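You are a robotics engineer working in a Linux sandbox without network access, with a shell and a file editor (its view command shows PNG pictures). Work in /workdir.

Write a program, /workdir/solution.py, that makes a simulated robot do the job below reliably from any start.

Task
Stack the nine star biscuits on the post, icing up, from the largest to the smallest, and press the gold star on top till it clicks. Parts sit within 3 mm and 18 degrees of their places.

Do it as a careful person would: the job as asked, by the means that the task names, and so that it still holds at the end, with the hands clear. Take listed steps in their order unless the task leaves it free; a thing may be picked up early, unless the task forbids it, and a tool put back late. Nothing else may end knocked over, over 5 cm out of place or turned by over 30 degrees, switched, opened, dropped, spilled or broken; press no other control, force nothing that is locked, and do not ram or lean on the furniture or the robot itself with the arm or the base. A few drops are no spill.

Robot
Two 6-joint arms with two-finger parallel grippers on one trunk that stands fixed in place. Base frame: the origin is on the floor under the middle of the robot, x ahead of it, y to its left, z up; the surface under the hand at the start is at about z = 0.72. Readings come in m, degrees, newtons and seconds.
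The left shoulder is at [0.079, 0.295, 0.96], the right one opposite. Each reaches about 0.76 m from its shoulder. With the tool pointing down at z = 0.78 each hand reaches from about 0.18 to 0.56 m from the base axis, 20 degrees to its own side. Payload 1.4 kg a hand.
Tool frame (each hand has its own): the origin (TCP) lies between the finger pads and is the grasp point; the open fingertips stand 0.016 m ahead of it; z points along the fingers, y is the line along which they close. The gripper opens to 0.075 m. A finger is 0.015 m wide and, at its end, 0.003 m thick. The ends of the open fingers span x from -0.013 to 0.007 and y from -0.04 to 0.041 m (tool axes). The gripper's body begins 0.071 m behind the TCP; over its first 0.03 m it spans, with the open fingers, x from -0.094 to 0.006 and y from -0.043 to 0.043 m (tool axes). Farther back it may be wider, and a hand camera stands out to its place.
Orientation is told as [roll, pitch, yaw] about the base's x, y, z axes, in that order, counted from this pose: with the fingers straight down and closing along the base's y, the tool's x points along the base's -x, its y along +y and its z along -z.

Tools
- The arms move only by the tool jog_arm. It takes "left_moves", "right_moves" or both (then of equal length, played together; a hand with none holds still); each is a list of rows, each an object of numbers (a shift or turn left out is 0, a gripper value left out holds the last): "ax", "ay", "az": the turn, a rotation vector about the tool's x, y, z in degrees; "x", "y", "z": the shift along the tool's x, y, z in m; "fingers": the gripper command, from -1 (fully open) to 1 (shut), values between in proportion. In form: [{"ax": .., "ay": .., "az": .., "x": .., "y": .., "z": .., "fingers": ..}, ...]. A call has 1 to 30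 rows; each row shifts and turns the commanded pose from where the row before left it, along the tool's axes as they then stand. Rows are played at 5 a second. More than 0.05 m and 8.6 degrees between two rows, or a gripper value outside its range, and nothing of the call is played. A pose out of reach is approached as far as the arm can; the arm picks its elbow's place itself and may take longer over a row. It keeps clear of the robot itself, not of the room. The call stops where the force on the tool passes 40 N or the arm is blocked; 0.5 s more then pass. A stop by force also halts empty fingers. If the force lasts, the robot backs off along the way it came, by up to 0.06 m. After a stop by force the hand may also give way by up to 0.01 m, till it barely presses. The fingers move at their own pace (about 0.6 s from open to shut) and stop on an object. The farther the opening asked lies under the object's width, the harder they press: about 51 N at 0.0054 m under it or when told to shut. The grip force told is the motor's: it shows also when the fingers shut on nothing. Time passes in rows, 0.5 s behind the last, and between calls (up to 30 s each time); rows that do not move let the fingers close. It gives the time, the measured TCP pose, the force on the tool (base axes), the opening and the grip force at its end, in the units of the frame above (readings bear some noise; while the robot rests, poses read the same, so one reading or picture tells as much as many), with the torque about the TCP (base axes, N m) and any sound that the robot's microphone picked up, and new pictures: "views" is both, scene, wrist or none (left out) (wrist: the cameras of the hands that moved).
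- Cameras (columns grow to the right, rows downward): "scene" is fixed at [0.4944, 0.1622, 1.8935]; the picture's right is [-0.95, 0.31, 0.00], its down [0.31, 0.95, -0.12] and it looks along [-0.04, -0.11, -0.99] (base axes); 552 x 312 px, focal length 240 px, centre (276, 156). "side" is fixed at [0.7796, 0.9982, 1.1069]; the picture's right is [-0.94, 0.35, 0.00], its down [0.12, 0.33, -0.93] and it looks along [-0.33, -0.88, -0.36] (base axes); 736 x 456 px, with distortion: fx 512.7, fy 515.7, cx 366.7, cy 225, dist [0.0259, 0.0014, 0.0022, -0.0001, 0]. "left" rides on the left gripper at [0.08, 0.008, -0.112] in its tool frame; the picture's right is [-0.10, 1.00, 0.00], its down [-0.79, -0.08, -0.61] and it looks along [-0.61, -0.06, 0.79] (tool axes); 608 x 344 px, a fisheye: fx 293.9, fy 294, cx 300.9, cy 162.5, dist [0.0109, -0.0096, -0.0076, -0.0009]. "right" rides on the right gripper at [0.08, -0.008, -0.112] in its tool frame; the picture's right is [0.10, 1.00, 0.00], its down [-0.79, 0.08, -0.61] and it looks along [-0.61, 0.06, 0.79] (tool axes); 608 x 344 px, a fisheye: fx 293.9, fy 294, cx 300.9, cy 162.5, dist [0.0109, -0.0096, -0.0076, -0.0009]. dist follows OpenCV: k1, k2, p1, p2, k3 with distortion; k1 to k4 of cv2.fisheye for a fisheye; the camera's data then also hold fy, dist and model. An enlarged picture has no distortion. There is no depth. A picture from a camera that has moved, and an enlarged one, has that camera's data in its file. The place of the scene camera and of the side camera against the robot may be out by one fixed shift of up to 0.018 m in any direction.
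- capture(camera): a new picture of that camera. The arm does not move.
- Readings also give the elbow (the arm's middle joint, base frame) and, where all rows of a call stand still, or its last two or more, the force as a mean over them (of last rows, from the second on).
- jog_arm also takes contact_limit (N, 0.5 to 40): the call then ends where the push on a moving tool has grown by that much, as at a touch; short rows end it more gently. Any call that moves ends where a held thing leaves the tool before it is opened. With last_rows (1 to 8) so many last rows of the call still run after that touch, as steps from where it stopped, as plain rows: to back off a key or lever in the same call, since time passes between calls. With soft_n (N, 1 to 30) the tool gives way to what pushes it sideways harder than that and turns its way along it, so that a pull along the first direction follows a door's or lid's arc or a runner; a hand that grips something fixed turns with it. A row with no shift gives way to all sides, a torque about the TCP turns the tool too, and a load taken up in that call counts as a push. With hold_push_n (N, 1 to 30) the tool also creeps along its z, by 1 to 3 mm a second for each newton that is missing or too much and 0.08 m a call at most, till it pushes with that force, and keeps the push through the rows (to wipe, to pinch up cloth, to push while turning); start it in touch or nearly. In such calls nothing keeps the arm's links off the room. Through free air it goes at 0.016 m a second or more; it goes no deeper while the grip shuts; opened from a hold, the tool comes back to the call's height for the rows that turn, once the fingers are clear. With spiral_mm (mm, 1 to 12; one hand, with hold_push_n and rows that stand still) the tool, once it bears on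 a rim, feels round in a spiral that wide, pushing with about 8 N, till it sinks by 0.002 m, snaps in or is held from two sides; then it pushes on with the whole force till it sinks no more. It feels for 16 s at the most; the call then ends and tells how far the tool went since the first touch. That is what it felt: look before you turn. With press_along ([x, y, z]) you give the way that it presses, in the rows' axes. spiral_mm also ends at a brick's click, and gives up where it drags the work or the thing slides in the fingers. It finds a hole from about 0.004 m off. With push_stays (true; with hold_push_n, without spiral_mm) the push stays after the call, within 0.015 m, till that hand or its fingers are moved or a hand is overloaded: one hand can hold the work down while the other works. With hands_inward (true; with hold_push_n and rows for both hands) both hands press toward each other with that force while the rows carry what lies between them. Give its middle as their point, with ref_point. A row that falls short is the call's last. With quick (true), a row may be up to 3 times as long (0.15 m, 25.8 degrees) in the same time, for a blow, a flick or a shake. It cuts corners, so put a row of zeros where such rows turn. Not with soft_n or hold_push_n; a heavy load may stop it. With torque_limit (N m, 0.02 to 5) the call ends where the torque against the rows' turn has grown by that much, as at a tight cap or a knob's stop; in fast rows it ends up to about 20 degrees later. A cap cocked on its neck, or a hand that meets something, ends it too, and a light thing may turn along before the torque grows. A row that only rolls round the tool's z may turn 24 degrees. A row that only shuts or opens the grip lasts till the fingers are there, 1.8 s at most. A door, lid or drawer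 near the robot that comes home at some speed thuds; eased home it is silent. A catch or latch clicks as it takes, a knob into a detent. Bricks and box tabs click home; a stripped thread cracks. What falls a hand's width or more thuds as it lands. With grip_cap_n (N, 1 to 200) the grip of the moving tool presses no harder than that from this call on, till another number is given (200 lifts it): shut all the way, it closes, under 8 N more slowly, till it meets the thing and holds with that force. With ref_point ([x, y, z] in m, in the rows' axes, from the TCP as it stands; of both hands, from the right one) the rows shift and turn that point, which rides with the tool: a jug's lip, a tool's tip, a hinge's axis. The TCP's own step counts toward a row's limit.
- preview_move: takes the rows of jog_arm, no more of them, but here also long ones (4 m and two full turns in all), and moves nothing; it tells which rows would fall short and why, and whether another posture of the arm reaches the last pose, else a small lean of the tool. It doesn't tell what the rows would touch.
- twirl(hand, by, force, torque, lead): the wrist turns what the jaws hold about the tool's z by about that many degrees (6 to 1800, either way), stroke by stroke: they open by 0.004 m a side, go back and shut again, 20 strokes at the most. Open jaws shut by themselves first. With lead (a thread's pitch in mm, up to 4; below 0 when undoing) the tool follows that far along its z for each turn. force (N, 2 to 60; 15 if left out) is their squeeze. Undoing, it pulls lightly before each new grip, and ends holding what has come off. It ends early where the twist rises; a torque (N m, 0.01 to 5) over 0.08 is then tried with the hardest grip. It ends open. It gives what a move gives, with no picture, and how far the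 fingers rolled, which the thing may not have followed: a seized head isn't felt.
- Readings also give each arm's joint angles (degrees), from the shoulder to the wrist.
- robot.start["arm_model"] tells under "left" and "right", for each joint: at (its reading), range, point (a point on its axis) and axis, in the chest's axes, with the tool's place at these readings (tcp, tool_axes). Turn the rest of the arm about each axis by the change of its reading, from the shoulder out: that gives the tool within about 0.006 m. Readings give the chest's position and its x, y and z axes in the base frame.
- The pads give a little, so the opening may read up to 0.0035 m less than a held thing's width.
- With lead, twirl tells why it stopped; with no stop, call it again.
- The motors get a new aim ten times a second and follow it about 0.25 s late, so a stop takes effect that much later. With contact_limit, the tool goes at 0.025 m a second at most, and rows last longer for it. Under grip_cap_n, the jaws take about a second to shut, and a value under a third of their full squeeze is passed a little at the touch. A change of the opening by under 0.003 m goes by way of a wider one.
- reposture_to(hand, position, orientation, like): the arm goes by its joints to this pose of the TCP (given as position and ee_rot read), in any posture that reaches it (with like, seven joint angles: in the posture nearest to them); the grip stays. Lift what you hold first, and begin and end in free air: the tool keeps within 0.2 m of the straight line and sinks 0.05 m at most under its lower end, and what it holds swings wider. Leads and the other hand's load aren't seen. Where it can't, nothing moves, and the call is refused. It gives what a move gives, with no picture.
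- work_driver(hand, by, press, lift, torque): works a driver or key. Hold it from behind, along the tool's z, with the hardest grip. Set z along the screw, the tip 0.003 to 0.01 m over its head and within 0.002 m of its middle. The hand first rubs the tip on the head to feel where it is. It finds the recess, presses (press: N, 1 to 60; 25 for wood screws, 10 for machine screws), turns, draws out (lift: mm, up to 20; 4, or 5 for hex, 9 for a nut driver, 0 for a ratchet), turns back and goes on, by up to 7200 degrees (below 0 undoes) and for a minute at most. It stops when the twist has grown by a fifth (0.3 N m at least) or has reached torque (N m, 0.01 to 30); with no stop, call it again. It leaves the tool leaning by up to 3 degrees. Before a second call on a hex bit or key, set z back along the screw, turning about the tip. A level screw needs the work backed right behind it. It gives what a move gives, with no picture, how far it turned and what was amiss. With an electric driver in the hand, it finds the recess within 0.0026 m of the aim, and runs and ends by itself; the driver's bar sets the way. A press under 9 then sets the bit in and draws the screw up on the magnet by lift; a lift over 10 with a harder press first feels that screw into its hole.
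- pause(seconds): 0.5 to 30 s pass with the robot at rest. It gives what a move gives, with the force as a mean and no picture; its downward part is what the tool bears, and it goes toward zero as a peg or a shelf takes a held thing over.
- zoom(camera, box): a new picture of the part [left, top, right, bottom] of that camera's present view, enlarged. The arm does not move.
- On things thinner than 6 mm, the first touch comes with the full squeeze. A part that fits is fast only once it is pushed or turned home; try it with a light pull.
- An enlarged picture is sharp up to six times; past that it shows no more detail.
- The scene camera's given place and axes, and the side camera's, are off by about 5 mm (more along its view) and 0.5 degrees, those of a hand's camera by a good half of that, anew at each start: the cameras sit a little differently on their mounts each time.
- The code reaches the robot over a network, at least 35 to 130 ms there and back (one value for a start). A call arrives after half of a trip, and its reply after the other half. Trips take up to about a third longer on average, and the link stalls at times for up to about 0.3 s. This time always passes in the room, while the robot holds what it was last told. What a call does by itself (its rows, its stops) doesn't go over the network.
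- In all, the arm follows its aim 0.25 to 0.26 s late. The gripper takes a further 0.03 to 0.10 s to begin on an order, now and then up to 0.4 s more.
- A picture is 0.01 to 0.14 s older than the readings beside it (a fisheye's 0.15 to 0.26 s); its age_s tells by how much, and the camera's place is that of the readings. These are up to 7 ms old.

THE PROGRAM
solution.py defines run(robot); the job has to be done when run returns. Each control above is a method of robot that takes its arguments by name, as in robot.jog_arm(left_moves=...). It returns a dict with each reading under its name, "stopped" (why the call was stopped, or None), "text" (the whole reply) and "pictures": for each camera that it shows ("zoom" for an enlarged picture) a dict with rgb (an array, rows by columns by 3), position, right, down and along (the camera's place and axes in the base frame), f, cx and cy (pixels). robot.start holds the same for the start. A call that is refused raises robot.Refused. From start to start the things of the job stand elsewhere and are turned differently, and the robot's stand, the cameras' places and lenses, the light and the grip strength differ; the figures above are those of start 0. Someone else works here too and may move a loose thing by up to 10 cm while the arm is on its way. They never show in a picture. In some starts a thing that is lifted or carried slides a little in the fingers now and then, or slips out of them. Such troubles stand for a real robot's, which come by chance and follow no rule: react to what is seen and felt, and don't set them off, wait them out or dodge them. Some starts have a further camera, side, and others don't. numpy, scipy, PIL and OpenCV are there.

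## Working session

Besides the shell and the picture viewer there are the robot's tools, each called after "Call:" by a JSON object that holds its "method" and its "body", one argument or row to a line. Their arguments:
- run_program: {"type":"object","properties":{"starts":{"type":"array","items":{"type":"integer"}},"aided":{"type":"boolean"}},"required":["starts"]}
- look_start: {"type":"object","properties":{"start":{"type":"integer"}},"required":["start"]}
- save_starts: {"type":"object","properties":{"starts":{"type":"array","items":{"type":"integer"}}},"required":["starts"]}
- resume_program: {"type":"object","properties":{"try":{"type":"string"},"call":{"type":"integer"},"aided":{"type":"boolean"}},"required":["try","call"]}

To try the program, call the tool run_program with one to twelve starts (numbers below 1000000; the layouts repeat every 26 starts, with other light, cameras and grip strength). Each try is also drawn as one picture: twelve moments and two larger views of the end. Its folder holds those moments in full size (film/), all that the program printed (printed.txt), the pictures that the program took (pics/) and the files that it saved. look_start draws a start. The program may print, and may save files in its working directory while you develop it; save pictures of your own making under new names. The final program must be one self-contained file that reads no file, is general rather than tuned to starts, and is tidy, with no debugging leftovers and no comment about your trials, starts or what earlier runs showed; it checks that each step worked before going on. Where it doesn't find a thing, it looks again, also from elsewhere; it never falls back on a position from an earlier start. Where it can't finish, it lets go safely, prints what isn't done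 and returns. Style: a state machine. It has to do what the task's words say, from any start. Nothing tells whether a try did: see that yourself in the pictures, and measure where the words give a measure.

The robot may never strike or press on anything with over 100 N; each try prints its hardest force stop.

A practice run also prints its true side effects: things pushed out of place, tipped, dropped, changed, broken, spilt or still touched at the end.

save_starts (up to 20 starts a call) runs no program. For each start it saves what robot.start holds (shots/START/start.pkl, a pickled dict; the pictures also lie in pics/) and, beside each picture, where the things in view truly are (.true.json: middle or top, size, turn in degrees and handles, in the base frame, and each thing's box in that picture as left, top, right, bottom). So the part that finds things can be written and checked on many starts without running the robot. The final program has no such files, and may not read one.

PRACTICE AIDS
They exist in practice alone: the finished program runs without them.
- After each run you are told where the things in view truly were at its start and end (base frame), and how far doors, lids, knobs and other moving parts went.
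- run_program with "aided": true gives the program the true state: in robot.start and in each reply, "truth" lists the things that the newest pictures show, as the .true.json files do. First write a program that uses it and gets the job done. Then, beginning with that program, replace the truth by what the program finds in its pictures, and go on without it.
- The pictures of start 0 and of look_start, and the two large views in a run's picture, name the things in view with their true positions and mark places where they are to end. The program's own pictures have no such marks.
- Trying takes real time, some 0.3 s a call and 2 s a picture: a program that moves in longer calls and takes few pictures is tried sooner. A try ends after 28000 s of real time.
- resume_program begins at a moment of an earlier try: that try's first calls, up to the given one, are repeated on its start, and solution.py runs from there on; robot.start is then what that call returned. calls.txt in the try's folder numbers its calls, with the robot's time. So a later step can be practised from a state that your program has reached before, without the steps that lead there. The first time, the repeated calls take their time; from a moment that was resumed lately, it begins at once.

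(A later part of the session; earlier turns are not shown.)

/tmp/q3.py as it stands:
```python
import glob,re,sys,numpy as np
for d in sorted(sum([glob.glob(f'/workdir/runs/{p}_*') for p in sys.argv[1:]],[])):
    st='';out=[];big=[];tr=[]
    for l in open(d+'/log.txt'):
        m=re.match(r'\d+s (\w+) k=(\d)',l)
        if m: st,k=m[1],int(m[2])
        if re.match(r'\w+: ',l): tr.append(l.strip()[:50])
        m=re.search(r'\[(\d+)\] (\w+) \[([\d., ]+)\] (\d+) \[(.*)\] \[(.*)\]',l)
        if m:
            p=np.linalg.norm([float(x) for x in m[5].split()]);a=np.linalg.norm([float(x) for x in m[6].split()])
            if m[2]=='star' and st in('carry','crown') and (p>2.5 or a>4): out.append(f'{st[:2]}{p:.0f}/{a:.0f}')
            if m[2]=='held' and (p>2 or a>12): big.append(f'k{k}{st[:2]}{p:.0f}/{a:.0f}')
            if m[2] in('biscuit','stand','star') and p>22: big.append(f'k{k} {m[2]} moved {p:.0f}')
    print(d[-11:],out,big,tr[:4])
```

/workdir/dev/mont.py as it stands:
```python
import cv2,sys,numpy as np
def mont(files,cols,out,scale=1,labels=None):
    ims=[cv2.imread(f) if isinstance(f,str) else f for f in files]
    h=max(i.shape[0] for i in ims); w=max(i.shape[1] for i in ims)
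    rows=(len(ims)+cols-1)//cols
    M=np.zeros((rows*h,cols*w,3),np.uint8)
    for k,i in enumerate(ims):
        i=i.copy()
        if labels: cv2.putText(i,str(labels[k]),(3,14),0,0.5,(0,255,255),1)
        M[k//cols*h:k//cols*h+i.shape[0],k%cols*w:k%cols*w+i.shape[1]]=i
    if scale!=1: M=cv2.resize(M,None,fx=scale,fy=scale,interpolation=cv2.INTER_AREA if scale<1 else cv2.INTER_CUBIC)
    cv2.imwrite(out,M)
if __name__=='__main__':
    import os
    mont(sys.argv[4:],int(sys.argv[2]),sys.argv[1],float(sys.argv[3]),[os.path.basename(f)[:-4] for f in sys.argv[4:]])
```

Call:
{"method": "run_program", "body": {
  "starts": [28,72,73,78,79,80,81,82,83,84,85,86]
}}

```text
start 28: the program ran to its end; ended at 455 s after 284 calls; force stops 0; side effects: none; picture: runs/039_start28/film.png
truly, at the start (base frame, m): iced star biscuit middle [0.673, -0.073, 0.726], turned -47.0 degrees; iced star biscuit middle [0.545, 0.36, 0.73], turned -32.0 degrees; iced star biscuit middle [0.548, 0.108, 0.73], turned 163.0 degrees; iced star biscuit middle [0.767, -0.49, 0.726], turned -10.0 degrees; iced star biscuit middle [0.289, -0.311, 0.726], turned -123.0 degrees; iced star biscuit middle [0.319, 0.024, 0.726], turned -96.0 degrees; iced star biscuit middle [0.591, 0.225, 0.73], turned 102.0 degrees; iced star biscuit middle [0.518, -0.222, 0.73], turned -109.0 degrees; iced star biscuit middle [0.399, 0.158, 0.726], turned 34.0 degrees; gold star finial middle [0.535, -0.448, 0.747], turned -31.0 degrees; biscuit tree stand middle [0.52, -0.07, 0.79], turned -90.0 degrees; baking sheet middle [0.582, 0.241, 0.724], turned -91.0 degrees; baking sheet middle [0.594, -0.357, 0.724], turned -83.0 degrees
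truly, at the end (base frame, m): iced star biscuit middle [0.52, -0.07, 0.742], turned -31.0 degrees; iced star biscuit middle [0.52, -0.07, 0.754], turned -89.0 degrees; iced star biscuit middle [0.52, -0.07, 0.766], turned 148.0 degrees; iced star biscuit middle [0.742, -0.461, 0.726], turned 10.0 degrees; iced star biscuit middle [0.289, -0.311, 0.726], turned -123.0 degrees; iced star biscuit middle [0.319, 0.024, 0.726], turned -96.0 degrees; iced star biscuit middle [0.591, 0.225, 0.73], turned 102.0 degrees; iced star biscuit middle [0.512, -0.219, 0.73], turned -112.0 degrees; iced star biscuit middle [0.399, 0.158, 0.726], turned 34.0 degrees; gold star finial middle [0.517, -0.446, 0.747], turned -33.0 degrees
58s    !! thud None
98s    !! thud None
255s pick: the fingertips missed the hole of biscuit 4
321s pick: the fingertips missed the hole of biscuit 4
383s pick: the fingertips missed the hole of biscuit 4
419s pick: the fingertips missed the hole of biscuit 4
445s Not done: 3 of 9 biscuits are stacked, and the gold star was not seen clicked on the post.
454s end 454.5 284

start 72: the program ran to its end; ended at 406 s after 269 calls; force stops 0; side effects: none; picture: runs/039_start72/film.png
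truly, at the start (base frame, m): iced star biscuit middle [0.47, -0.073, 0.73], turned -71.0 degrees; iced star biscuit middle [0.534, 0.481, 0.73], turned -35.0 degrees; iced star biscuit middle [0.6, 0.258, 0.73], turned -75.0 degrees; iced star biscuit middle [0.479, -0.225, 0.73], turned -44.0 degrees; iced star biscuit middle [0.378, -0.317, 0.73], turned -39.0 degrees; iced star biscuit middle [0.509, 0.352, 0.73], turned -71.0 degrees; iced star biscuit middle [0.621, 0.383, 0.73], turned -68.0 degrees; iced star biscuit middle [0.417, -0.484, 0.726], turned 110.0 degrees; iced star biscuit middle [0.345, 0.19, 0.726], turned -47.0 degrees; gold star finial middle [0.625, -0.379, 0.743], turned 21.0 degrees; biscuit tree stand middle [0.47, 0.08, 0.79], turned -90.0 degrees; baking sheet middle [0.432, -0.188, 0.724], turned -91.0 degrees; baking sheet middle [0.564, 0.359, 0.724], turned -94.0 degrees; cake pillar middle [0.445, -0.845, 0.794], turned -90.0 degrees; cake pillar middle [0.445, -0.895, 0.794], turned -90.0 degrees
truly, at the end (base frame, m): iced star biscuit middle [0.47, 0.08, 0.742], turned -86.0 degrees; iced star biscuit middle [0.47, 0.08, 0.754], turned -92.0 degrees; iced star biscuit middle [0.47, 0.08, 0.766], turned -89.0 degrees; iced star biscuit middle [0.47, 0.08, 0.778], turned -28.0 degrees; iced star biscuit middle [0.47, 0.08, 0.79], turned -31.0 degrees; iced star biscuit middle [0.47, 0.08, 0.802], turned -90.0 degrees; iced star biscuit middle [0.47, 0.08, 0.814], turned -89.0 degrees; iced star biscuit middle [0.47, 0.08, 0.826], turned 149.0 degrees; iced star biscuit middle [0.47, 0.08, 0.838], turned -89.0 degrees; gold star finial middle [0.47, 0.08, 0.871], turned 43.0 degrees
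52s    !! thud None
88s    !! thud None
392s    !! snap None
399s The nine biscuits are stacked and the gold star has clicked.
406s end 406.0 269

start 73: the program ran to its end; ended at 435 s after 315 calls; force stops 0; side effects: none; picture: runs/039_start73/film.png
truly, at the start (base frame, m): iced star biscuit middle [0.471, -0.188, 0.73], turned -50.0 degrees; iced star biscuit middle [0.519, 0.418, 0.73], turned -149.0 degrees; iced star biscuit middle [0.629, 0.198, 0.73], turned -66.0 degrees; iced star biscuit middle [0.535, -0.326, 0.73], turned -22.0 degrees; iced star biscuit middle [0.474, -0.448, 0.73], turned -18.0 degrees; iced star biscuit middle [0.524, 0.276, 0.73], turned -62.0 degrees; iced star biscuit middle [0.306, 0.025, 0.726], turned 179.0 degrees; iced star biscuit middle [0.353, -0.196, 0.73], turned -174.0 degrees; iced star biscuit middle [0.649, 0.003, 0.726], turned 175.0 degrees; gold star finial middle [0.449, -0.33, 0.747], turned -17.0 degrees; baking sheet middle [0.477, -0.308, 0.724], turned -70.0 degrees; biscuit tree stand middle [0.52, -0.02, 0.79], turned -90.0 degrees; baking sheet middle [0.578, 0.292, 0.724], turned -85.0 degrees
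truly, at the end (base frame, m): iced star biscuit middle [0.521, -0.02, 0.742], turned -30.0 degrees; iced star biscuit middle [0.52, -0.02, 0.754], turned 148.0 degrees; iced star biscuit middle [0.52, -0.02, 0.766], turned -88.0 degrees; iced star biscuit middle [0.52, -0.02, 0.778], turned 34.0 degrees; iced star biscuit middle [0.52, -0.02, 0.79], turned 33.0 degrees; iced star biscuit middle [0.52, -0.02, 0.802], turned -94.0 degrees; iced star biscuit middle [0.52, -0.02, 0.814], turned -149.0 degrees; iced star biscuit middle [0.52, -0.02, 0.826], turned -150.0 degrees; iced star biscuit middle [0.52, -0.02, 0.838], turned 152.0 degrees; gold star finial middle [0.52, -0.02, 0.871], turned 31.0 degrees
54s    !! thud None
346s carry: the stand is not where it was seen
363s thread: the post is not under the biscuit
423s    !! snap None
429s The nine biscuits are stacked and the gold star has clicked.
435s end 435.3 315

start 78: the program ran to its end; ended at 420 s after 286 calls; force stops 0; side effects: none; picture: runs/039_start78/film.png
truly, at the start (base frame, m): iced star biscuit middle [0.564, -0.09, 0.73], turned -65.0 degrees; iced star biscuit middle [0.552, 0.522, 0.73], turned 134.0 degrees; iced star biscuit middle [0.641, 0.096, 0.726], turned -124.0 degrees; iced star biscuit middle [0.517, -0.297, 0.73], turned 68.0 degrees; iced star biscuit middle [0.376, -0.348, 0.726], turned 50.0 degrees; iced star biscuit middle [0.432, 0.364, 0.73], turned 14.0 degrees; iced star biscuit middle [0.525, 0.307, 0.73], turned 69.0 degrees; iced star biscuit middle [0.359, -0.002, 0.726], turned 46.0 degrees; iced star biscuit middle [0.436, 0.26, 0.73], turned 63.0 degrees; gold star finial middle [0.645, -0.346, 0.747], turned -88.0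 degrees; baking sheet middle [0.474, 0.409, 0.724], turned -104.0 degrees; cake pillar middle [0.445, -0.845, 0.794], turned -90.0 degrees; baking sheet middle [0.539, -0.208, 0.724], turned -85.0 degrees; cake pillar middle [0.445, -0.895, 0.794], turned -90.0 degrees
truly, at the end (base frame, m): iced star biscuit middle [0.47, 0.08, 0.742], turned -34.0 degrees; iced star biscuit middle [0.47, 0.08, 0.754], turned 82.0 degrees; iced star biscuit middle [0.47, 0.08, 0.766], turned -144.0 degrees; iced star biscuit middle [0.47, 0.08, 0.778], turned 96.0 degrees; iced star biscuit middle [0.47, 0.08, 0.79], turned 91.0 degrees; iced star biscuit middle [0.47, 0.08, 0.802], turned -30.0 degrees; iced star biscuit middle [0.47, 0.08, 0.814], turned 30.0 degrees; iced star biscuit middle [0.47, 0.08, 0.826], turned 30.0 degrees; iced star biscuit middle [0.47, 0.08, 0.838], turned 31.0 degrees; gold star finial middle [0.47, 0.08, 0.871], turned 46.0 degrees
58s    !! thud None
99s    !! thud None
135s    !! thud None
407s    !! snap None
413s The nine biscuits are stacked and the gold star has clicked.
420s end 420.4 286

start 79: the program ran to its end; ended at 432 s after 275 calls; force stops 0; side effects: none; picture: runs/039_start79/film.png
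truly, at the start (base frame, m): iced star biscuit middle [0.557, -0.151, 0.73], turned -72.0 degrees; iced star biscuit middle [0.325, 0.44, 0.73], turned -9.0 degrees; iced star biscuit middle [0.482, 0.269, 0.73], turned -49.0 degrees; iced star biscuit middle [0.561, -0.319, 0.73], turned 8.0 degrees; iced star biscuit middle [0.239, -0.338, 0.726], turned 147.0 degrees; iced star biscuit middle [0.359, 0.312, 0.73], turned -45.0 degrees; iced star biscuit middle [0.446, 0.391, 0.73], turned -42.0 degrees; iced star biscuit middle [0.456, -0.241, 0.73], turned -69.0 degrees; iced star biscuit middle [0.567, -0.015, 0.726], turned 95.0 degrees; gold star finial middle [0.723, -0.191, 0.743], turned -172.0 degrees; baking sheet middle [0.406, 0.344, 0.724], turned -68.0 degrees; biscuit tree stand middle [0.47, 0.03, 0.79], turned -90.0 degrees; baking sheet middle [0.518, -0.265, 0.724], turned -91.0 degrees
truly, at the end (base frame, m): iced star biscuit middle [0.47, 0.03, 0.742], turned -31.0 degrees; iced star biscuit middle [0.47, 0.03, 0.754], turned -91.0 degrees; iced star biscuit middle [0.47, 0.03, 0.766], turned -88.0 degrees; iced star biscuit middle [0.47, 0.03, 0.778], turned 28.0 degrees; iced star biscuit middle [0.47, 0.03, 0.79], turned -147.0 degrees; iced star biscuit middle [0.47, 0.03, 0.802], turned -146.0 degrees; iced star biscuit middle [0.47, 0.03, 0.814], turned -93.0 degrees; iced star biscuit middle [0.47, 0.03, 0.826], turned -32.0 degrees; iced star biscuit middle [0.47, 0.03, 0.838], turned 89.0 degrees; gold star finial middle [0.47, 0.03, 0.871], turned -143.0 degrees; baking sheet middle [0.406, 0.344, 0.724], turned -68.0 degrees
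67s    !! thud None
108s    !! thud None
418s    !! snap None
425s The nine biscuits are stacked and the gold star has clicked.
431s end 431.4 275

start 80: the program ran to its end; ended at 493 s after 335 calls; force stops 0; side effects: none; picture: runs/039_start80/film.png
truly, at the start (base frame, m): iced star biscuit middle [0.673, -0.073, 0.726], turned -47.0 degrees; iced star biscuit middle [0.545, 0.36, 0.73], turned -32.0 degrees; iced star biscuit middle [0.548, 0.108, 0.73], turned 163.0 degrees; iced star biscuit middle [0.767, -0.49, 0.726], turned -10.0 degrees; iced star biscuit middle [0.289, -0.311, 0.726], turned -123.0 degrees; iced star biscuit middle [0.319, 0.024, 0.726], turned -96.0 degrees; iced star biscuit middle [0.591, 0.225, 0.73], turned 102.0 degrees; iced star biscuit middle [0.518, -0.222, 0.73], turned -109.0 degrees; iced star biscuit middle [0.399, 0.158, 0.726], turned 34.0 degrees; gold star finial middle [0.535, -0.448, 0.747], turned -31.0 degrees; biscuit tree stand middle [0.52, -0.07, 0.79], turned -90.0 degrees; baking sheet middle [0.594, -0.357, 0.724], turned -83.0 degrees
truly, at the end (base frame, m): iced star biscuit middle [0.52, -0.07, 0.742], turned -30.0 degrees; iced star biscuit middle [0.52, -0.07, 0.754], turned -88.0 degrees; iced star biscuit middle [0.52, -0.07, 0.766], turned 150.0 degrees; iced star biscuit middle [0.52, -0.07, 0.778], turned 27.0 degrees; iced star biscuit middle [0.52, -0.07, 0.79], turned -89.0 degrees; iced star biscuit middle [0.52, -0.07, 0.802], turned -30.0 degrees; iced star biscuit middle [0.52, -0.07, 0.814], turned 89.0 degrees; iced star biscuit middle [0.52, -0.07, 0.826], turned -91.0 degrees; iced star biscuit middle [0.52, -0.07, 0.838], turned 31.0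 degrees; gold star finial middle [0.52, -0.07, 0.871], turned 25.0 degrees
56s    !! thud None
92s    !! thud None
213s pick: the fingertips missed the hole of biscuit 4
480s    !! snap None
486s The nine biscuits are stacked and the gold star has clicked.
493s end 492.7 335

start 81: the program ran to its end; ended at 491 s after 283 calls; force stops 0; side effects: star biscuit7 broken; picture: runs/039_start81/film.png
truly, at the start (base frame, m): iced star biscuit middle [0.556, -0.18, 0.73], turned -70.0 degrees; iced star biscuit middle [0.394, 0.379, 0.73], turned -38.0 degrees; iced star biscuit middle [0.422, 0.134, 0.73], turned 36.0 degrees; iced star biscuit middle [0.568, -0.332, 0.73], turned -43.0 degrees; iced star biscuit middle [0.356, -0.346, 0.726], turned -120.0 degrees; iced star biscuit middle [0.674, 0.022, 0.726], turned 40.0 degrees; iced star biscuit middle [0.475, 0.276, 0.73], turned -71.0 degrees; iced star biscuit middle [0.303, -0.09, 0.726], turned -120.0 degrees; iced star biscuit middle [0.332, 0.219, 0.73], turned -89.0 degrees; gold star finial middle [0.684, -0.49, 0.743], turned 171.0 degrees; baking sheet middle [0.416, 0.256, 0.724], turned -98.0 degrees; biscuit tree stand middle [0.47, -0.02, 0.79], turned -90.0 degrees; baking sheet middle [0.52, -0.295, 0.724], turned -90.0 degrees
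truly, at the end (base frame, m): iced star biscuit middle [0.47, -0.02, 0.742], turned -31.0 degrees; iced star biscuit middle [0.47, -0.02, 0.754], turned -90.0 degrees; iced star biscuit middle [0.47, -0.02, 0.766], turned 30.0 degrees; iced star biscuit middle [0.47, -0.02, 0.778], turned -30.0 degrees; iced star biscuit middle [0.47, -0.02, 0.79], turned -90.0 degrees; iced star biscuit middle [0.47, -0.02, 0.802], turned 32.0 degrees; iced star biscuit middle [2.65, 4.75, -59.994], turned -72.0 degrees; iced star biscuit middle [0.303, -0.09, 0.726], turned -120.0 degrees; iced star biscuit middle [0.334, 0.219, 0.73], turned -89.0 degrees; gold star finial middle [0.684, -0.49, 0.743], turned 171.0 degrees
56s    !! thud None
264s    !! crash None
265s pick: the fingertips missed the hole of biscuit 7
318s approach: biscuit 7 is not where it was seen
373s approach: biscuit 7 is not where it was seen
428s approach: biscuit 7 is not where it was seen
482s approach: biscuit 7 is not where it was seen
482s Not done: 6 of 9 biscuits are stacked, and the gold star was not seen clicked on the post.
491s end 491.2 283

start 82: the program ran to its end; ended at 386 s after 266 calls; force stops 0; side effects: none; picture: runs/039_start82/film.png
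truly, at the start (base frame, m): iced star biscuit middle [0.594, -0.105, 0.73], turned -67.0 degrees; iced star biscuit middle [0.532, 0.511, 0.73], turned -38.0 degrees; iced star biscuit middle [0.534, 0.254, 0.73], turned 121.0 degrees; iced star biscuit middle [0.615, -0.256, 0.73], turned -39.0 degrees; iced star biscuit middle [0.52, -0.354, 0.73], turned -35.0 degrees; iced star biscuit middle [0.5, 0.383, 0.73], turned -74.0 degrees; iced star biscuit middle [0.653, 0.104, 0.726], turned -135.0 degrees; iced star biscuit middle [0.274, -0.059, 0.726], turned 90.0 degrees; iced star biscuit middle [0.318, 0.14, 0.726], turned -94.0 degrees; gold star finial middle [0.669, -0.365, 0.747], turned -8.0 degrees; biscuit tree stand middle [0.47, 0.08, 0.79], turned -90.0 degrees; cake pillar middle [0.445, -0.845, 0.794], turned -90.0 degrees; cake pillar middle [0.445, -0.895, 0.794], turned -90.0 degrees; baking sheet middle [0.556, 0.388, 0.724], turned -97.0 degrees; baking sheet middle [0.565, -0.222, 0.724], turned -87.0 degrees
truly, at the end (base frame, m): iced star biscuit middle [0.47, 0.08, 0.742], turned -30.0 degrees; iced star biscuit middle [0.47, 0.08, 0.754], turned -90.0 degrees; iced star biscuit middle [0.47, 0.08, 0.766], turned 91.0 degrees; iced star biscuit middle [0.47, 0.08, 0.778], turned -29.0 degrees; iced star biscuit middle [0.47, 0.08, 0.79], turned -32.0 degrees; iced star biscuit middle [0.47, 0.08, 0.802], turned -90.0 degrees; iced star biscuit middle [0.47, 0.08, 0.814], turned -150.0 degrees; iced star biscuit middle [0.47, 0.08, 0.826], turned 151.0 degrees; iced star biscuit middle [0.47, 0.08, 0.838], turned -150.0 degrees; gold star finial middle [0.47, 0.08, 0.871], turned 41.0 degrees
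97s    !! thud None
373s    !! snap None
379s The nine biscuits are stacked and the gold star has clicked.
386s end 385.8 266

start 83: the program ran to its end; ended at 471 s after 315 calls; force stops 0; side effects: none; picture: runs/039_start83/film.png
truly, at the start (base frame, m): iced star biscuit middle [0.529, -0.08, 0.73], turned 139.0 degrees; iced star biscuit middle [0.405, 0.512, 0.73], turned -37.0 degrees; iced star biscuit middle [0.581, 0.309, 0.726], turned 84.0 degrees; iced star biscuit middle [0.283, -0.12, 0.726], turned -43.0 degrees; iced star biscuit middle [0.547, -0.476, 0.726], turned -104.0 degrees; iced star biscuit middle [0.375, 0.383, 0.73], turned -73.0 degrees; iced star biscuit middle [0.489, 0.411, 0.73], turned -70.0 degrees; iced star biscuit middle [0.633, 0.111, 0.726], turned 71.0 degrees; iced star biscuit middle [0.385, 0.292, 0.73], turned 149.0 degrees; gold star finial middle [0.737, -0.005, 0.743], turned -18.0 degrees; biscuit tree stand middle [0.47, 0.08, 0.79], turned -90.0 degrees; baking sheet middle [0.52, -0.195, 0.724], turned -90.0 degrees; baking sheet middle [0.431, 0.389, 0.724], turned -96.0 degrees; peppermint stick middle [0.39, 0.955, 0.754], turned 0.0 degrees; wooden rest middle [0.39, 0.955, 0.747], turned 0.0 degrees
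truly, at the end (base frame, m): iced star biscuit middle [0.47, 0.08, 0.742], turned 158.0 degrees; iced star biscuit middle [0.47, 0.08, 0.754], turned -96.0 degrees; iced star biscuit middle [0.47, 0.08, 0.766], turned 32.0 degrees; iced star biscuit middle [0.47, 0.08, 0.778], turned 26.0 degrees; iced star biscuit middle [0.47, 0.08, 0.79], turned -23.0 degrees; iced star biscuit middle [0.47, 0.08, 0.802], turned -151.0 degrees; iced star biscuit middle [0.47, 0.08, 0.814], turned -89.0 degrees; iced star biscuit middle [0.47, 0.079, 0.826], turned 90.0 degrees; iced star biscuit middle [0.47, 0.08, 0.838], turned 90.0 degrees; gold star finial middle [0.47, 0.08, 0.871], turned 4.0 degrees
56s    !! thud None
92s    !! thud None
414s press: the gold star did not click
458s    !! snap None
465s The nine biscuits are stacked and the gold star has clicked.
471s end 470.7 315

start 84: the program ran to its end; ended at 370 s after 257 calls; force stops 0; side effects: none; picture: runs/039_start84/film.png
truly, at the start (base frame, m): iced star biscuit middle [0.664, 0.036, 0.726], turned -178.0 degrees; iced star biscuit middle [0.441, 0.492, 0.73], turned -32.0 degrees; iced star biscuit middle [0.496, 0.234, 0.73], turned -44.0 degrees; iced star biscuit middle [0.566, -0.13, 0.73], turned 164.0 degrees; iced star biscuit middle [0.289, -0.192, 0.726], turned -52.0 degrees; iced star biscuit middle [0.422, 0.361, 0.73], turned -68.0 degrees; iced star biscuit middle [0.659, 0.153, 0.726], turned 72.0 degrees; iced star biscuit middle [0.551, -0.281, 0.73], turned 168.0 degrees; iced star biscuit middle [0.369, 0.106, 0.726], turned 95.0 degrees; gold star finial middle [0.759, -0.331, 0.743], turned -136.0 degrees; biscuit tree stand middle [0.47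, 0.08, 0.79], turned -90.0 degrees; baking sheet middle [0.478, 0.372, 0.724], turned -91.0 degrees; baking sheet middle [0.52, -0.195, 0.724], turned -90.0 degrees
truly, at the end (base frame, m): iced star biscuit middle [0.47, 0.08, 0.742], turned 155.0 degrees; iced star biscuit middle [0.47, 0.08, 0.754], turned -82.0 degrees; iced star biscuit middle [0.47, 0.08, 0.766], turned -87.0 degrees; iced star biscuit middle [0.47, 0.08, 0.778], turned 143.0 degrees; iced star biscuit middle [0.47, 0.08, 0.79], turned 36.0 degrees; iced star biscuit middle [0.47, 0.08, 0.802], turned -97.0 degrees; iced star biscuit middle [0.47, 0.08, 0.814], turned 93.0 degrees; iced star biscuit middle [0.47, 0.08, 0.826], turned -150.0 degrees; iced star biscuit middle [0.471, 0.08, 0.838], turned 89.0 degrees; gold star finial middle [0.47, 0.08, 0.871], turned -120.0 degrees
84s    !! thud None
356s    !! snap None
363s The nine biscuits are stacked and the gold star has clicked.
370s end 369.7 257

start 85: the program ran to its end; ended at 399 s after 271 calls; force stops 0; side effects: none; picture: runs/039_start85/film.png
truly, at the start (base frame, m): iced star biscuit middle [0.429, -0.07, 0.73], turned -72.0 degrees; iced star biscuit middle [0.483, 0.514, 0.73], turned -30.0 degrees; iced star biscuit middle [0.567, 0.298, 0.73], turned -70.0 degrees; iced star biscuit middle [0.437, -0.223, 0.73], turned -44.0 degrees; iced star biscuit middle [0.335, -0.313, 0.73], turned -39.0 degrees; iced star biscuit middle [0.468, 0.383, 0.73], turned -66.0 degrees; iced star biscuit middle [0.358, 0.307, 0.726], turned 98.0 degrees; iced star biscuit middle [0.599, 0.06, 0.726], turned 55.0 degrees; iced star biscuit middle [0.644, 0.151, 0.726], turned -32.0 degrees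; gold star finial middle [0.661, -0.244, 0.743], turned 75.0 degrees; baking sheet middle [0.39, -0.184, 0.724], turned -92.0 degrees; biscuit tree stand middle [0.47, 0.08, 0.79], turned -90.0 degrees; baking sheet middle [0.523, 0.396, 0.724], turned -89.0 degrees
truly, at the end (base frame, m): iced star biscuit middle [0.47, 0.08, 0.742], turned -22.0 degrees; iced star biscuit middle [0.47, 0.08, 0.754], turned -86.0 degrees; iced star biscuit middle [0.47, 0.08, 0.766], turned -88.0 degrees; iced star biscuit middle [0.47, 0.08, 0.778], turned -36.0 degrees; iced star biscuit middle [0.47, 0.08, 0.79], turned -84.0 degrees; iced star biscuit middle [0.47, 0.08, 0.802], turned -94.0 degrees; iced star biscuit middle [0.47, 0.08, 0.814], turned 32.0 degrees; iced star biscuit middle [0.47, 0.08, 0.826], turned 89.0 degrees; iced star biscuit middle [0.47, 0.08, 0.838], turned -30.0 degrees; gold star finial middle [0.47, 0.08, 0.871], turned 45.0 degrees
386s    !! snap None
392s The nine biscuits are stacked and the gold star has clicked.
399s end 399.3 271

start 86: the program ran to its end; ended at 354 s after 222 calls; force stops 0; side effects: none; picture: runs/039_start86/film.png
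truly, at the start (base frame, m): iced star biscuit middle [0.633, -0.053, 0.73], turned 103.0 degrees; iced star biscuit middle [0.534, 0.509, 0.73], turned -160.0 degrees; iced star biscuit middle [0.566, 0.372, 0.73], turned -52.0 degrees; iced star biscuit middle [0.635, -0.216, 0.73], turned -64.0 degrees; iced star biscuit middle [0.508, -0.267, 0.73], turned -59.0 degrees; iced star biscuit middle [0.368, 0.48, 0.731], turned 49.0 degrees; iced star biscuit middle [0.634, 0.178, 0.726], turned -150.0 degrees; iced star biscuit middle [0.492, -0.063, 0.726], turned -40.0 degrees; iced star biscuit middle [0.34, 0.095, 0.726], turned 54.0 degrees; gold star finial middle [0.381, -0.144, 0.743], turned 87.0 degrees; biscuit tree stand middle [0.47, 0.13, 0.79], turned -90.0 degrees; baking sheet middle [0.493, 0.451, 0.724], turned -71.0 degrees; cake pillar middle [0.445, -0.795, 0.794], turned -90.0 degrees
truly, at the end (base frame, m): iced star biscuit middle [0.47, 0.13, 0.742], turned 90.0 degrees; iced star biscuit middle [0.47, 0.13, 0.754], turned 150.0 degrees; iced star biscuit middle [0.47, 0.13, 0.766], turned -91.0 degrees; iced star biscuit middle [0.47, 0.13, 0.778], turned -31.0 degrees; iced star biscuit middle [0.47, 0.13, 0.79], turned -88.0 degrees; iced star biscuit middle [0.311, 0.454, 0.731], turned 54.0 degrees; iced star biscuit middle [0.634, 0.178, 0.726], turned -150.0 degrees; iced star biscuit middle [0.492, -0.063, 0.726], turned -40.0 degrees; iced star biscuit middle [0.34, 0.095, 0.726], turned 54.0 degrees; gold star finial middle [0.381, -0.144, 0.743], turned 87.0 degrees; baking sheet middle [0.437, 0.434, 0.724], turned -66.0 degrees
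142s    !! thud None
191s pick: biscuit 5 is not where it was seen
272s carry: biscuit 6 slipped from the fingers
304s carry: biscuit 6 slipped from the fingers
344s carry: biscuit 6 slipped from the fingers
349s Not done: 5 of 9 biscuits are stacked, and the gold star was not seen clicked on the post.
354s end 354.3 222
```

```bash
cd /workdir; python3 /tmp/q3.py 039
```

```text
039_start28 [] ['k0 stand moved 30', 'k1 stand moved 23', 'k3 stand moved 30'] ['pick: the fingertips missed the hole of biscuit 4', 'pick: the fingertips missed the hole of biscuit 4', 'pick: the fingertips missed the hole of biscuit 4', 'pick: the fingertips missed the hole of biscuit 4']
039_start72 [] ['k0 stand moved 27', 'k3 biscuit moved 24', 'k4 stand moved 29', 'k5 stand moved 26', 'k7 stand moved 24'] []
039_start73 [] ['k0 stand moved 32', 'k1 biscuit moved 23', 'k1 stand moved 29', 'k3 stand moved 29', 'k5 stand moved 26'] ['carry: the stand is not where it was seen', 'thread: the post is not under the biscuit']
039_start78 ['ca3/0'] [] []
039_start79 [] ['k1 stand moved 29', 'k7 stand moved 22'] []
039_start80 [] ['k1 stand moved 24', 'k3 stand moved 28', 'k4 stand moved 22', 'k7 stand moved 25'] ['pick: the fingertips missed the hole of biscuit 4']
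039_start81 [] [] ['pick: the fingertips missed the hole of biscuit 7', 'approach: biscuit 7 is not where it was seen', 'approach: biscuit 7 is not where it was seen', 'approach: biscuit 7 is not where it was seen']
039_start82 [] [] []
039_start83 ['ca8/14'] [] ['press: the gold star did not click']
039_start84 ['ca5/6'] ['k0 stand moved 23', 'k4 biscuit moved 23', 'k6 biscuit moved 22'] []
039_start85 ['ca8/0'] ['k3 biscuit moved 22'] []
039_start86 [] [] ['pick: biscuit 5 is not where it was seen', 'carry: biscuit 6 slipped from the fingers', 'carry: biscuit 6 slipped from the fingers', 'carry: biscuit 6 slipped from the fingers']
```

```bash
cd /workdir; grep -n -A22 "approach k=6" runs/039_start81/log.txt | head -32 | cut -c1-160; echo; sed -n '/approach k=3\|scout k=3/,$p' runs/039_start28/log.txt | head -90 | cut -c1-130
```

```text
121:254s approach k=6 left az=-12 lean=42 r0 s0 open=2.1 calls=175
122-   [62] biscuit [1.0] 360 [-9.5 -2.5 -0.2] [0.9 0.1 3.5]
123-258s pick k=6 left az=-8 lean=42 r0 s0 open=2.1 calls=177
124-   [63] biscuit [0.99] 354 [-0.4 -1.6  0.4] [-0.  -0.3 -0.1]
125-   settle 1 1.0 [-0.1  0.1  1. ] 0.4
126-   !! crash None
127-pick: the fingertips missed the hole of biscuit 7
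128-265s recover k=6 left az=-8 lean=42 r0 s0 open=2.1 calls=184
129-268s survey k=6 left az=-8 lean=42 r0 s0 open=2.1 calls=186
130-   stand [473.5 -17.8 719.5] ranks [7.08, 7.91, 8.35, 9.39, 9.51, 9.52] bare [(533, 0.9, [0.69, -0.49]), (345, 0.43, [0.49, 0.34])]
131-273s inspect k=6 left az=-8 lean=42 r0 s0 open=2.1 calls=193
132-   [64] stand [0.79, 0.75] 284 [-1.9 -1.9 -3.3] [ 0.3  0.7 -1.7]
133-279s search k=6 right az=59 lean=30 r0 s0 open=2.1 calls=195
134-294s inspect k=6 left az=0 lean=0 r0 s0 open=0.0 calls=202
135-   [65] stand [0.79, 0.74] 285 [-0.4  0.  -0. ] [0. 0. 0.]
136:312s approach k=6 left az=-95 lean=48 r0 s0 open=0.0 calls=206
137-   [66] biscuit [0.14] 50 None
138-approach: biscuit 7 is not where it was seen
139-318s recover k=6 left az=-95 lean=48 r0 s0 open=0.0 calls=208
140-322s survey k=6 left az=-95 lean=48 r0 s0 open=0.0 calls=210
141-   stand [472.1 -20.  716.2] ranks [7.08, 7.92, 8.34, 9.39, 9.51, 9.52] bare [(534, 0.9, [0.69, -0.49]), (342, 0.41, [0.49, 0.34])]
142-328s inspect k=6 left az=-95 lean=48 r0 s0 open=0.0 calls=217
143-   [67] stand [0.83, 0.75] 299 [ 1.  -2.2  0.6] [-0.4  0.2 -0.4]
144-334s search k=6 right az=9 lean=30 r0 s0 open=2.1 calls=219
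145-349s inspect k=6 left az=0 lean=0 r0 s0 open=0.0 calls=226
146-   [68] stand [0.84, 0.73] 301 [ 0.   1.3 -0.8] [ 0.1 -0.1  0.1]
147:366s approach k=6 left az=-93 lean=48 r0 s0 open=0.0 calls=230
148-   [69] biscuit [0.17] 60 None
149-approach: biscuit 7 is not where it was seen
150-373s recover k=6 left az=-93 lean=48 r0 s0 open=0.0 calls=232
151-376s survey k=6 left az=-93 lean=48 r0 s0 open=0.0 calls=234
152-   stand [473.1 -20.7 716.1] ranks [7.08, 7.91, 8.34, 9.39, 9.51, 9.52] bare [(534, 0.9, [0.69, -0.49]), (344, 0.42, [0.49, 0.34])]

142s scout k=3 right az=-16 lean=46 r0 s90 open=2.0 calls=91
   [29] biscuit [0.97] 349 [-7.5  4.4  5.1] [-4.4  1.1  2. ]
148s pull k=3 right az=-16 lean=46 r0 s90 open=2.0 calls=93
   [30] biscuit [0.99] 355 [-3.4 -0.2  2.2] [ 0.1  0.6 -0.2]
   [31] biscuit [0.99] 355 [ 2.6 -4.7  0.1] [ 0.   0.  -0.3]
   settle 1 1.1 [ 0.  -0.2  1.1] 0.4
   [32] biscuit [0.99] 355 [3.3 2.8 1.3] [-0.   0.  16.4]
171s pull k=3 right az=-30 lean=50 r72 s3 open=0.0 calls=105
   [33] biscuit [0.98] 354 [5.6 0.2 0.3] [-0.2 -1.   0.4]
   [34] biscuit [0.96] 346 [ 3.4 -6.1 -1.3] [-0.1  0.4 -0.4]
   settle 3 1.1 [1.  0.1 0.4] 0.9
   [35] biscuit [0.97] 349 [-0.7  6.5  2.5] [-0.1 -0.  -0.8]
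202s approach k=3 right az=-12 lean=52 r0 s0 open=0.0 calls=122
   [36] biscuit [0.96] 347 [ 4.1  2.6 -2.4] [ 0.3 -0.1  0.5]
206s scout k=3 right az=-14 lean=36 r0 s90 open=0.0 calls=124
   [37] biscuit [0.98] 351 [ 3.5  3.5 -6. ] [0.6 0.1 0.4]
210s pull k=3 right az=-14 lean=36 r0 s90 open=0.0 calls=126
   [38] biscuit [0.98] 352 [-5.1 -7.1  5.3] [-0.7 -0.1 -0.7]
   [39] biscuit [0.98] 352 [ 6.7 -2.7 -0.7] [0.  0.2 0.1]
   settle 1 0.8 [-0.6  0.4 -0.2] 1.4
   [40] biscuit [0.97] 350 [2.5 6.5 2.2] [ 0.  -0.2 -0.4]
235s approach k=3 right az=-3 lean=52 r0 s0 open=0.0 calls=141
   [41] biscuit [0.97] 349 [ 2.4 -0.3 -1.1] [ 0.1 -0.5  0.3]
240s pick k=3 right az=-2 lean=52 r0 s0 open=0.0 calls=143
   [42] biscuit [0.94] 339 [10.7 -0.2  9.9] [-0.2 -1.3  0.2]
   settle 5 4.5 [-1.7  0.4 -4.1] 1.9
pick: the fingertips missed the hole of biscuit 4
255s recover k=3 right az=-2 lean=52 r0 s0 open=2.0 calls=154
258s survey k=3 right az=-2 lean=52 r0 s0 open=2.0 calls=156
   stand [516.8 -78.2 724.9] ranks [3.01, 4.04, 5.07, 5.84, 6.79, 7.83] bare [(1073, 1.04, [0.53, -0.47])]
264s inspect k=3 right az=-2 lean=52 r0 s0 open=2.0 calls=166
   [43] stand [0.83, 0.84] 299 [-3.8 30.   2.3] [6.  2.7 3.4]
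271s scout k=3 right az=-13 lean=36 r0 s90 open=2.0 calls=168
   [44] biscuit [0.98] 351 [-0.2  4.5  9.8] [-5.1 -1.1  2.4]
277s pull k=3 right az=-13 lean=36 r0 s90 open=2.0 calls=170
   [45] biscuit [0.98] 354 [-4.5 -0.7  4.6] [-0.1  0.4 -0.6]
   [46] biscuit [0.98] 351 [ 4.7 -6.   0.2] [-0.1  0.  -0.3]
   settle 3 1.1 [ 1.   0.1 -0.5] 0.3
   [47] biscuit [0.98] 353 [5.  2.6 2.2] [-0.3 -0.   0. ]
303s approach k=3 right az=-3 lean=52 r0 s0 open=0.0 calls=186
   [48] biscuit [0.97] 348 [ 3.7 -0.3 -1. ] [-0.1 -0.8  0.3]
308s pick k=3 right az=-2 lean=52 r0 s0 open=0.0 calls=188
   [49] biscuit [0.97] 349 [3.5 0.8 0.5] [-0.1  0.   0. ]
   settle 3 1.2 [-0.5 -0.  -1.1] 0.4
pick: the fingertips missed the hole of biscuit 4
321s recover k=3 right az=-2 lean=52 r0 s0 open=2.0 calls=198
324s survey k=3 right az=-2 lean=52 r0 s0 open=2.0 calls=200
   stand [516.  -54.2 727.7] ranks [3.04, 4.04, 5.07, 5.84, 6.79, 7.83, 9.37, 9.71] bare [(1075, 1.05, [0.53, -0.46])]
330s inspect k=3 right az=-2 lean=52 r0 s0 open=2.0 calls=210
   [50] stand [0.84, 0.8] 304 [1.9 4.4 5.3] [5.4 0.3 0.3]
338s scout k=3 right az=-48 lean=46 r0 s90 open=2.0 calls=212
   [51] biscuit [0.97] 348 [-3.   5.9  9.9] [-3.7  0.9  1.5]
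345s pull k=3 right az=-48 lean=46 r0 s90 open=2.0 calls=214
   [52] biscuit [0.98] 354 [-4.5 -4.9  5.3] [-1.2 -0.3 -0.1]
   [53] biscuit [0.98] 353 [ 2.5 -2.   0.1] [-0.1  0.   0. ]
   settle 1 1.0 [0.5 0.1 0.8] 0.3
   [54] biscuit [0.98] 354 [1.4 0.6 2.7] [-0.3 -0.  -2.2]
365s approach k=3 right az=-4 lean=48 r0 s0 open=0.0 calls=226
   [55] biscuit [0.98] 351 [ 4.2 -2.  -2.3] [-0.  -0.7  0.3]
370s pick k=3 right az=-4 lean=48 r0 s0 open=0.0 calls=228
   [56] biscuit [0.95] 326 [7.4 0.2 0. ] [ 0.  -0.1  0.3]
   settle 3 1.0 [ 0.5  0.1 -0.9] 1.1
pick: the fingertips missed the hole of biscuit 4
383s recover k=3 right az=-4 lean=48 r0 s0 open=2.0 calls=238
387s survey k=3 right az=-4 lean=48 r0 s0 open=2.0 calls=240
   stand [518.2 -55.5 727.8] ranks [3.01, 4.04, 5.06, 5.84, 6.78, 7.83, 9.37, 9.7] bare [(1073, 1.04, [0.52, -0.46])]
393s inspect k=3 right az=-4 lean=48 r0 s0 open=2.0 calls=250
   [57] stand [0.83, 0.84] 300 [-3.5  8.3 -1.2] [ 5.8  1.5 -0.4]
400s scout k=3 right az=-49 lean=46 r0 s90 open=2.0 calls=252
   [58] biscuit [0.97] 350 [-1.6  4.5 11.6] [-4.3 -0.3  1.6]
406s approach k=3 right az=-20 lean=52 r0 s0 open=2.0 calls=254
   [59] biscuit [0.96] 344 [-3.7 -5.   6.9] [-1.4 -0.7 -0.1]
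410s pick k=3 right az=-30 lean=52 r0 s0 open=2.0 calls=256
   [60] biscuit [0.96] 345 [2.1 1.8 0.3] [ 0.2  0.4 -0.1]
   settle 0 0.6 [ 0.4 -0.3  0.3] 0.4
pick: the fingertips missed the hole of biscuit 4
419s recover k=3 right az=-30 lean=52 r0 s0 open=2.0 calls=263
423s survey k=3 right az=-30 lean=52 r0 s0 open=2.0 calls=265
   stand [516.3 -53.6 727.4] ranks [2.97, 4.04, 5.07, 5.84, 6.77, 7.83, 9.37, 9.7] bare [(1074, 1.05, [0.52, -0.46])]
428s inspect k=3 right az=-30 lean=52 r0 s0 open=2.0 calls=275
   [61] stand [0.82, 0.78] 294 [1.8 4.8 3.6] [ 5.2 -0.1  0.3]
436s scout k=3 right az=-49 lean=46 r0 s90 open=2.0 calls=277
   [62] biscuit [0.97] 350 [-2.4  5.8 10.7] [-4.1  0.4  1.6]
441s approach k=3 right az=-8 lean=52 r0 s0 open=2.0 calls=279
   [63] biscuit [0.96] 345 [-3.5 -5.3  6.4] [-1.5 -1.   0.2]
445s give_up k=3 right az=-8 lean=52 r0 s0 open=2.0 calls=281
Not done: 3 of 9 biscuits are stacked, and the gold star was not seen clicked on the post.
449s leave k=3 right az=-8 lean=52 r0 s0 open=2.0 calls=283
end 454.5 284
```

```bash
cd /workdir; python3 dev/mont.py dev/m.png 3 0.8 runs/039_start81/ov_063.jpg runs/039_start28/ov_042.jpg runs/039_start28/ov_049.jpg runs/039_start28/ov_056.jpg runs/039_start28/ov_060.jpg runs/039_start28/ov_054.jpg; sed -n '176,186p' runs/039_start81/calls.txt; grep -h "calibrate" runs/039_start{81,28,80}/log.txt; grep -h " carry k=[0-8]" runs/039*/log.txt runs/032*/log.txt runs/02[67]*/log.txt | awk '{print $3,$6,$9}' | sed 's/open=//' | awk '{s[$1]=s[$1]" "$3} END{for(k in s) print k,s[k]}' | sort
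```

```text
176 257.5 s jog_arm
177 257.5 s zoom
178 258.7 s jog_arm
179 260.1 s jog_arm
180 260.2 s zoom
181 261.7 s jog_arm
182 262.7 s jog_arm
183 263.7 s jog_arm
184 264.9 s jog_arm
185 266.1 s jog_arm
186 267.7 s jog_arm
   calibrate left True [-2.8 -2.4  6.2]
   calibrate right True [ 0.9 -0.9  2.9]
   calibrate left True [ 0.6 -1.2  1.8]
   calibrate right True [-1.1 -0.4  4. ]
   calibrate left True [ 4.2 -0.8  0.9]
   calibrate right True [ 1.5 -0.6  2.7]
k=0  6.2 6.2 6.5 6.3 6.4 6.3 6.6 6.5 6.5 6.4 6.5 6.4 6.5 6.4 6.5 6.5 6.5 6.4 6.5 6.5 6.5 6.5 6.5 6.3 6.5 6.5 6.3 6.4 6.4 6.4 6.5 6.4 6.4 6.3 6.5 6.5
k=1  6.2 6.5 6.5 6.5 6.4 6.6 6.3 6.5 6.5 6.4 6.5 6.6 6.5 6.4 6.5 6.5 6.5 6.4 6.5 6.5 6.2 6.5 6.5 6.3 6.5 6.5 6.6 6.2 6.4 6.4 6.5 6.4 6.4 6.3 6.6 6.5
k=2  6.6 6.5 6.5 6.5 6.7 6.3 6.6 6.5 6.5 6.6 6.5 6.6 6.5 6.4 6.5 6.5 6.5 6.4 6.5 6.5 6.5 6.5 6.5 6.6 6.5 6.5 6.6 6.4 6.6 6.4 6.5 6.4 6.5 6.3 6.5 6.5
k=3  6.2 6.5 6.5 6.5 7.3 6.3 6.5 6.5 6.6 6.5 6.6 6.8 6.4 6.5 6.5 6.5 6.4 6.5 6.5 6.5 6.5 6.5 6.6 6.5 6.6 6.6 6.6 6.6 6.4 6.5 6.4 6.4 6.6 6.5 6.5
k=4  6.5 6.5 6.5 6.5 6.3 6.6 6.5 6.5 6.6 6.5 6.6 6.5 6.2 6.5 6.5 6.5 6.4 6.5 6.5 6.5 6.5 6.3 6.6 6.6 6.5 6.6 6.4 6.3 6.7 6.5 6.4 6.5 6.6 6.5 6.5
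k=5  6.5 6.5 6.5 6.5 6.6 6.3 6.5 6.5 6.6 6.5 7.3 7.3 7.5 6.5 6.4 6.5 6.5 6.5 6.4 6.5 6.5 6.5 6.5 6.5 6.6 6.5 6.5 6.6 7.2 7.2 7.2 7.4 7.6 10.0 7.6 6.4 6.4 6.5 6.4 6.5 6.6 6.5 6.5
k=6  6.5 6.8 6.5 6.5 6.3 6.5 6.5 6.6 6.7 6.7 6.4 6.8 6.5 6.5 6.4 6.5 6.5 6.5 6.5 6.3 6.3 6.5 6.6 6.6 6.4 6.4 6.5 6.4 6.7 6.6 6.6 6.5
k=7  6.2 6.5 6.5 6.5 6.6 6.5 6.5 6.4 6.6 6.5 6.4 6.5 6.5 6.5 6.4 6.5 6.5 6.5 6.5 6.5 6.3 6.5 6.6 6.6 6.7 6.4 6.8 6.4 6.4 6.6 6.6 6.5
k=8  6.5 7.6 7.6 7.6 6.5 6.7 6.3 6.5 6.5 6.6 6.5 6.5 6.4 6.5 6.5 6.5 6.4 6.5 6.5 6.5 6.5 6.5 6.3 6.5 6.3 6.3 6.4 6.4 6.8 6.4 6.6 6.6 6.6 6.6 6.5 6.5
```

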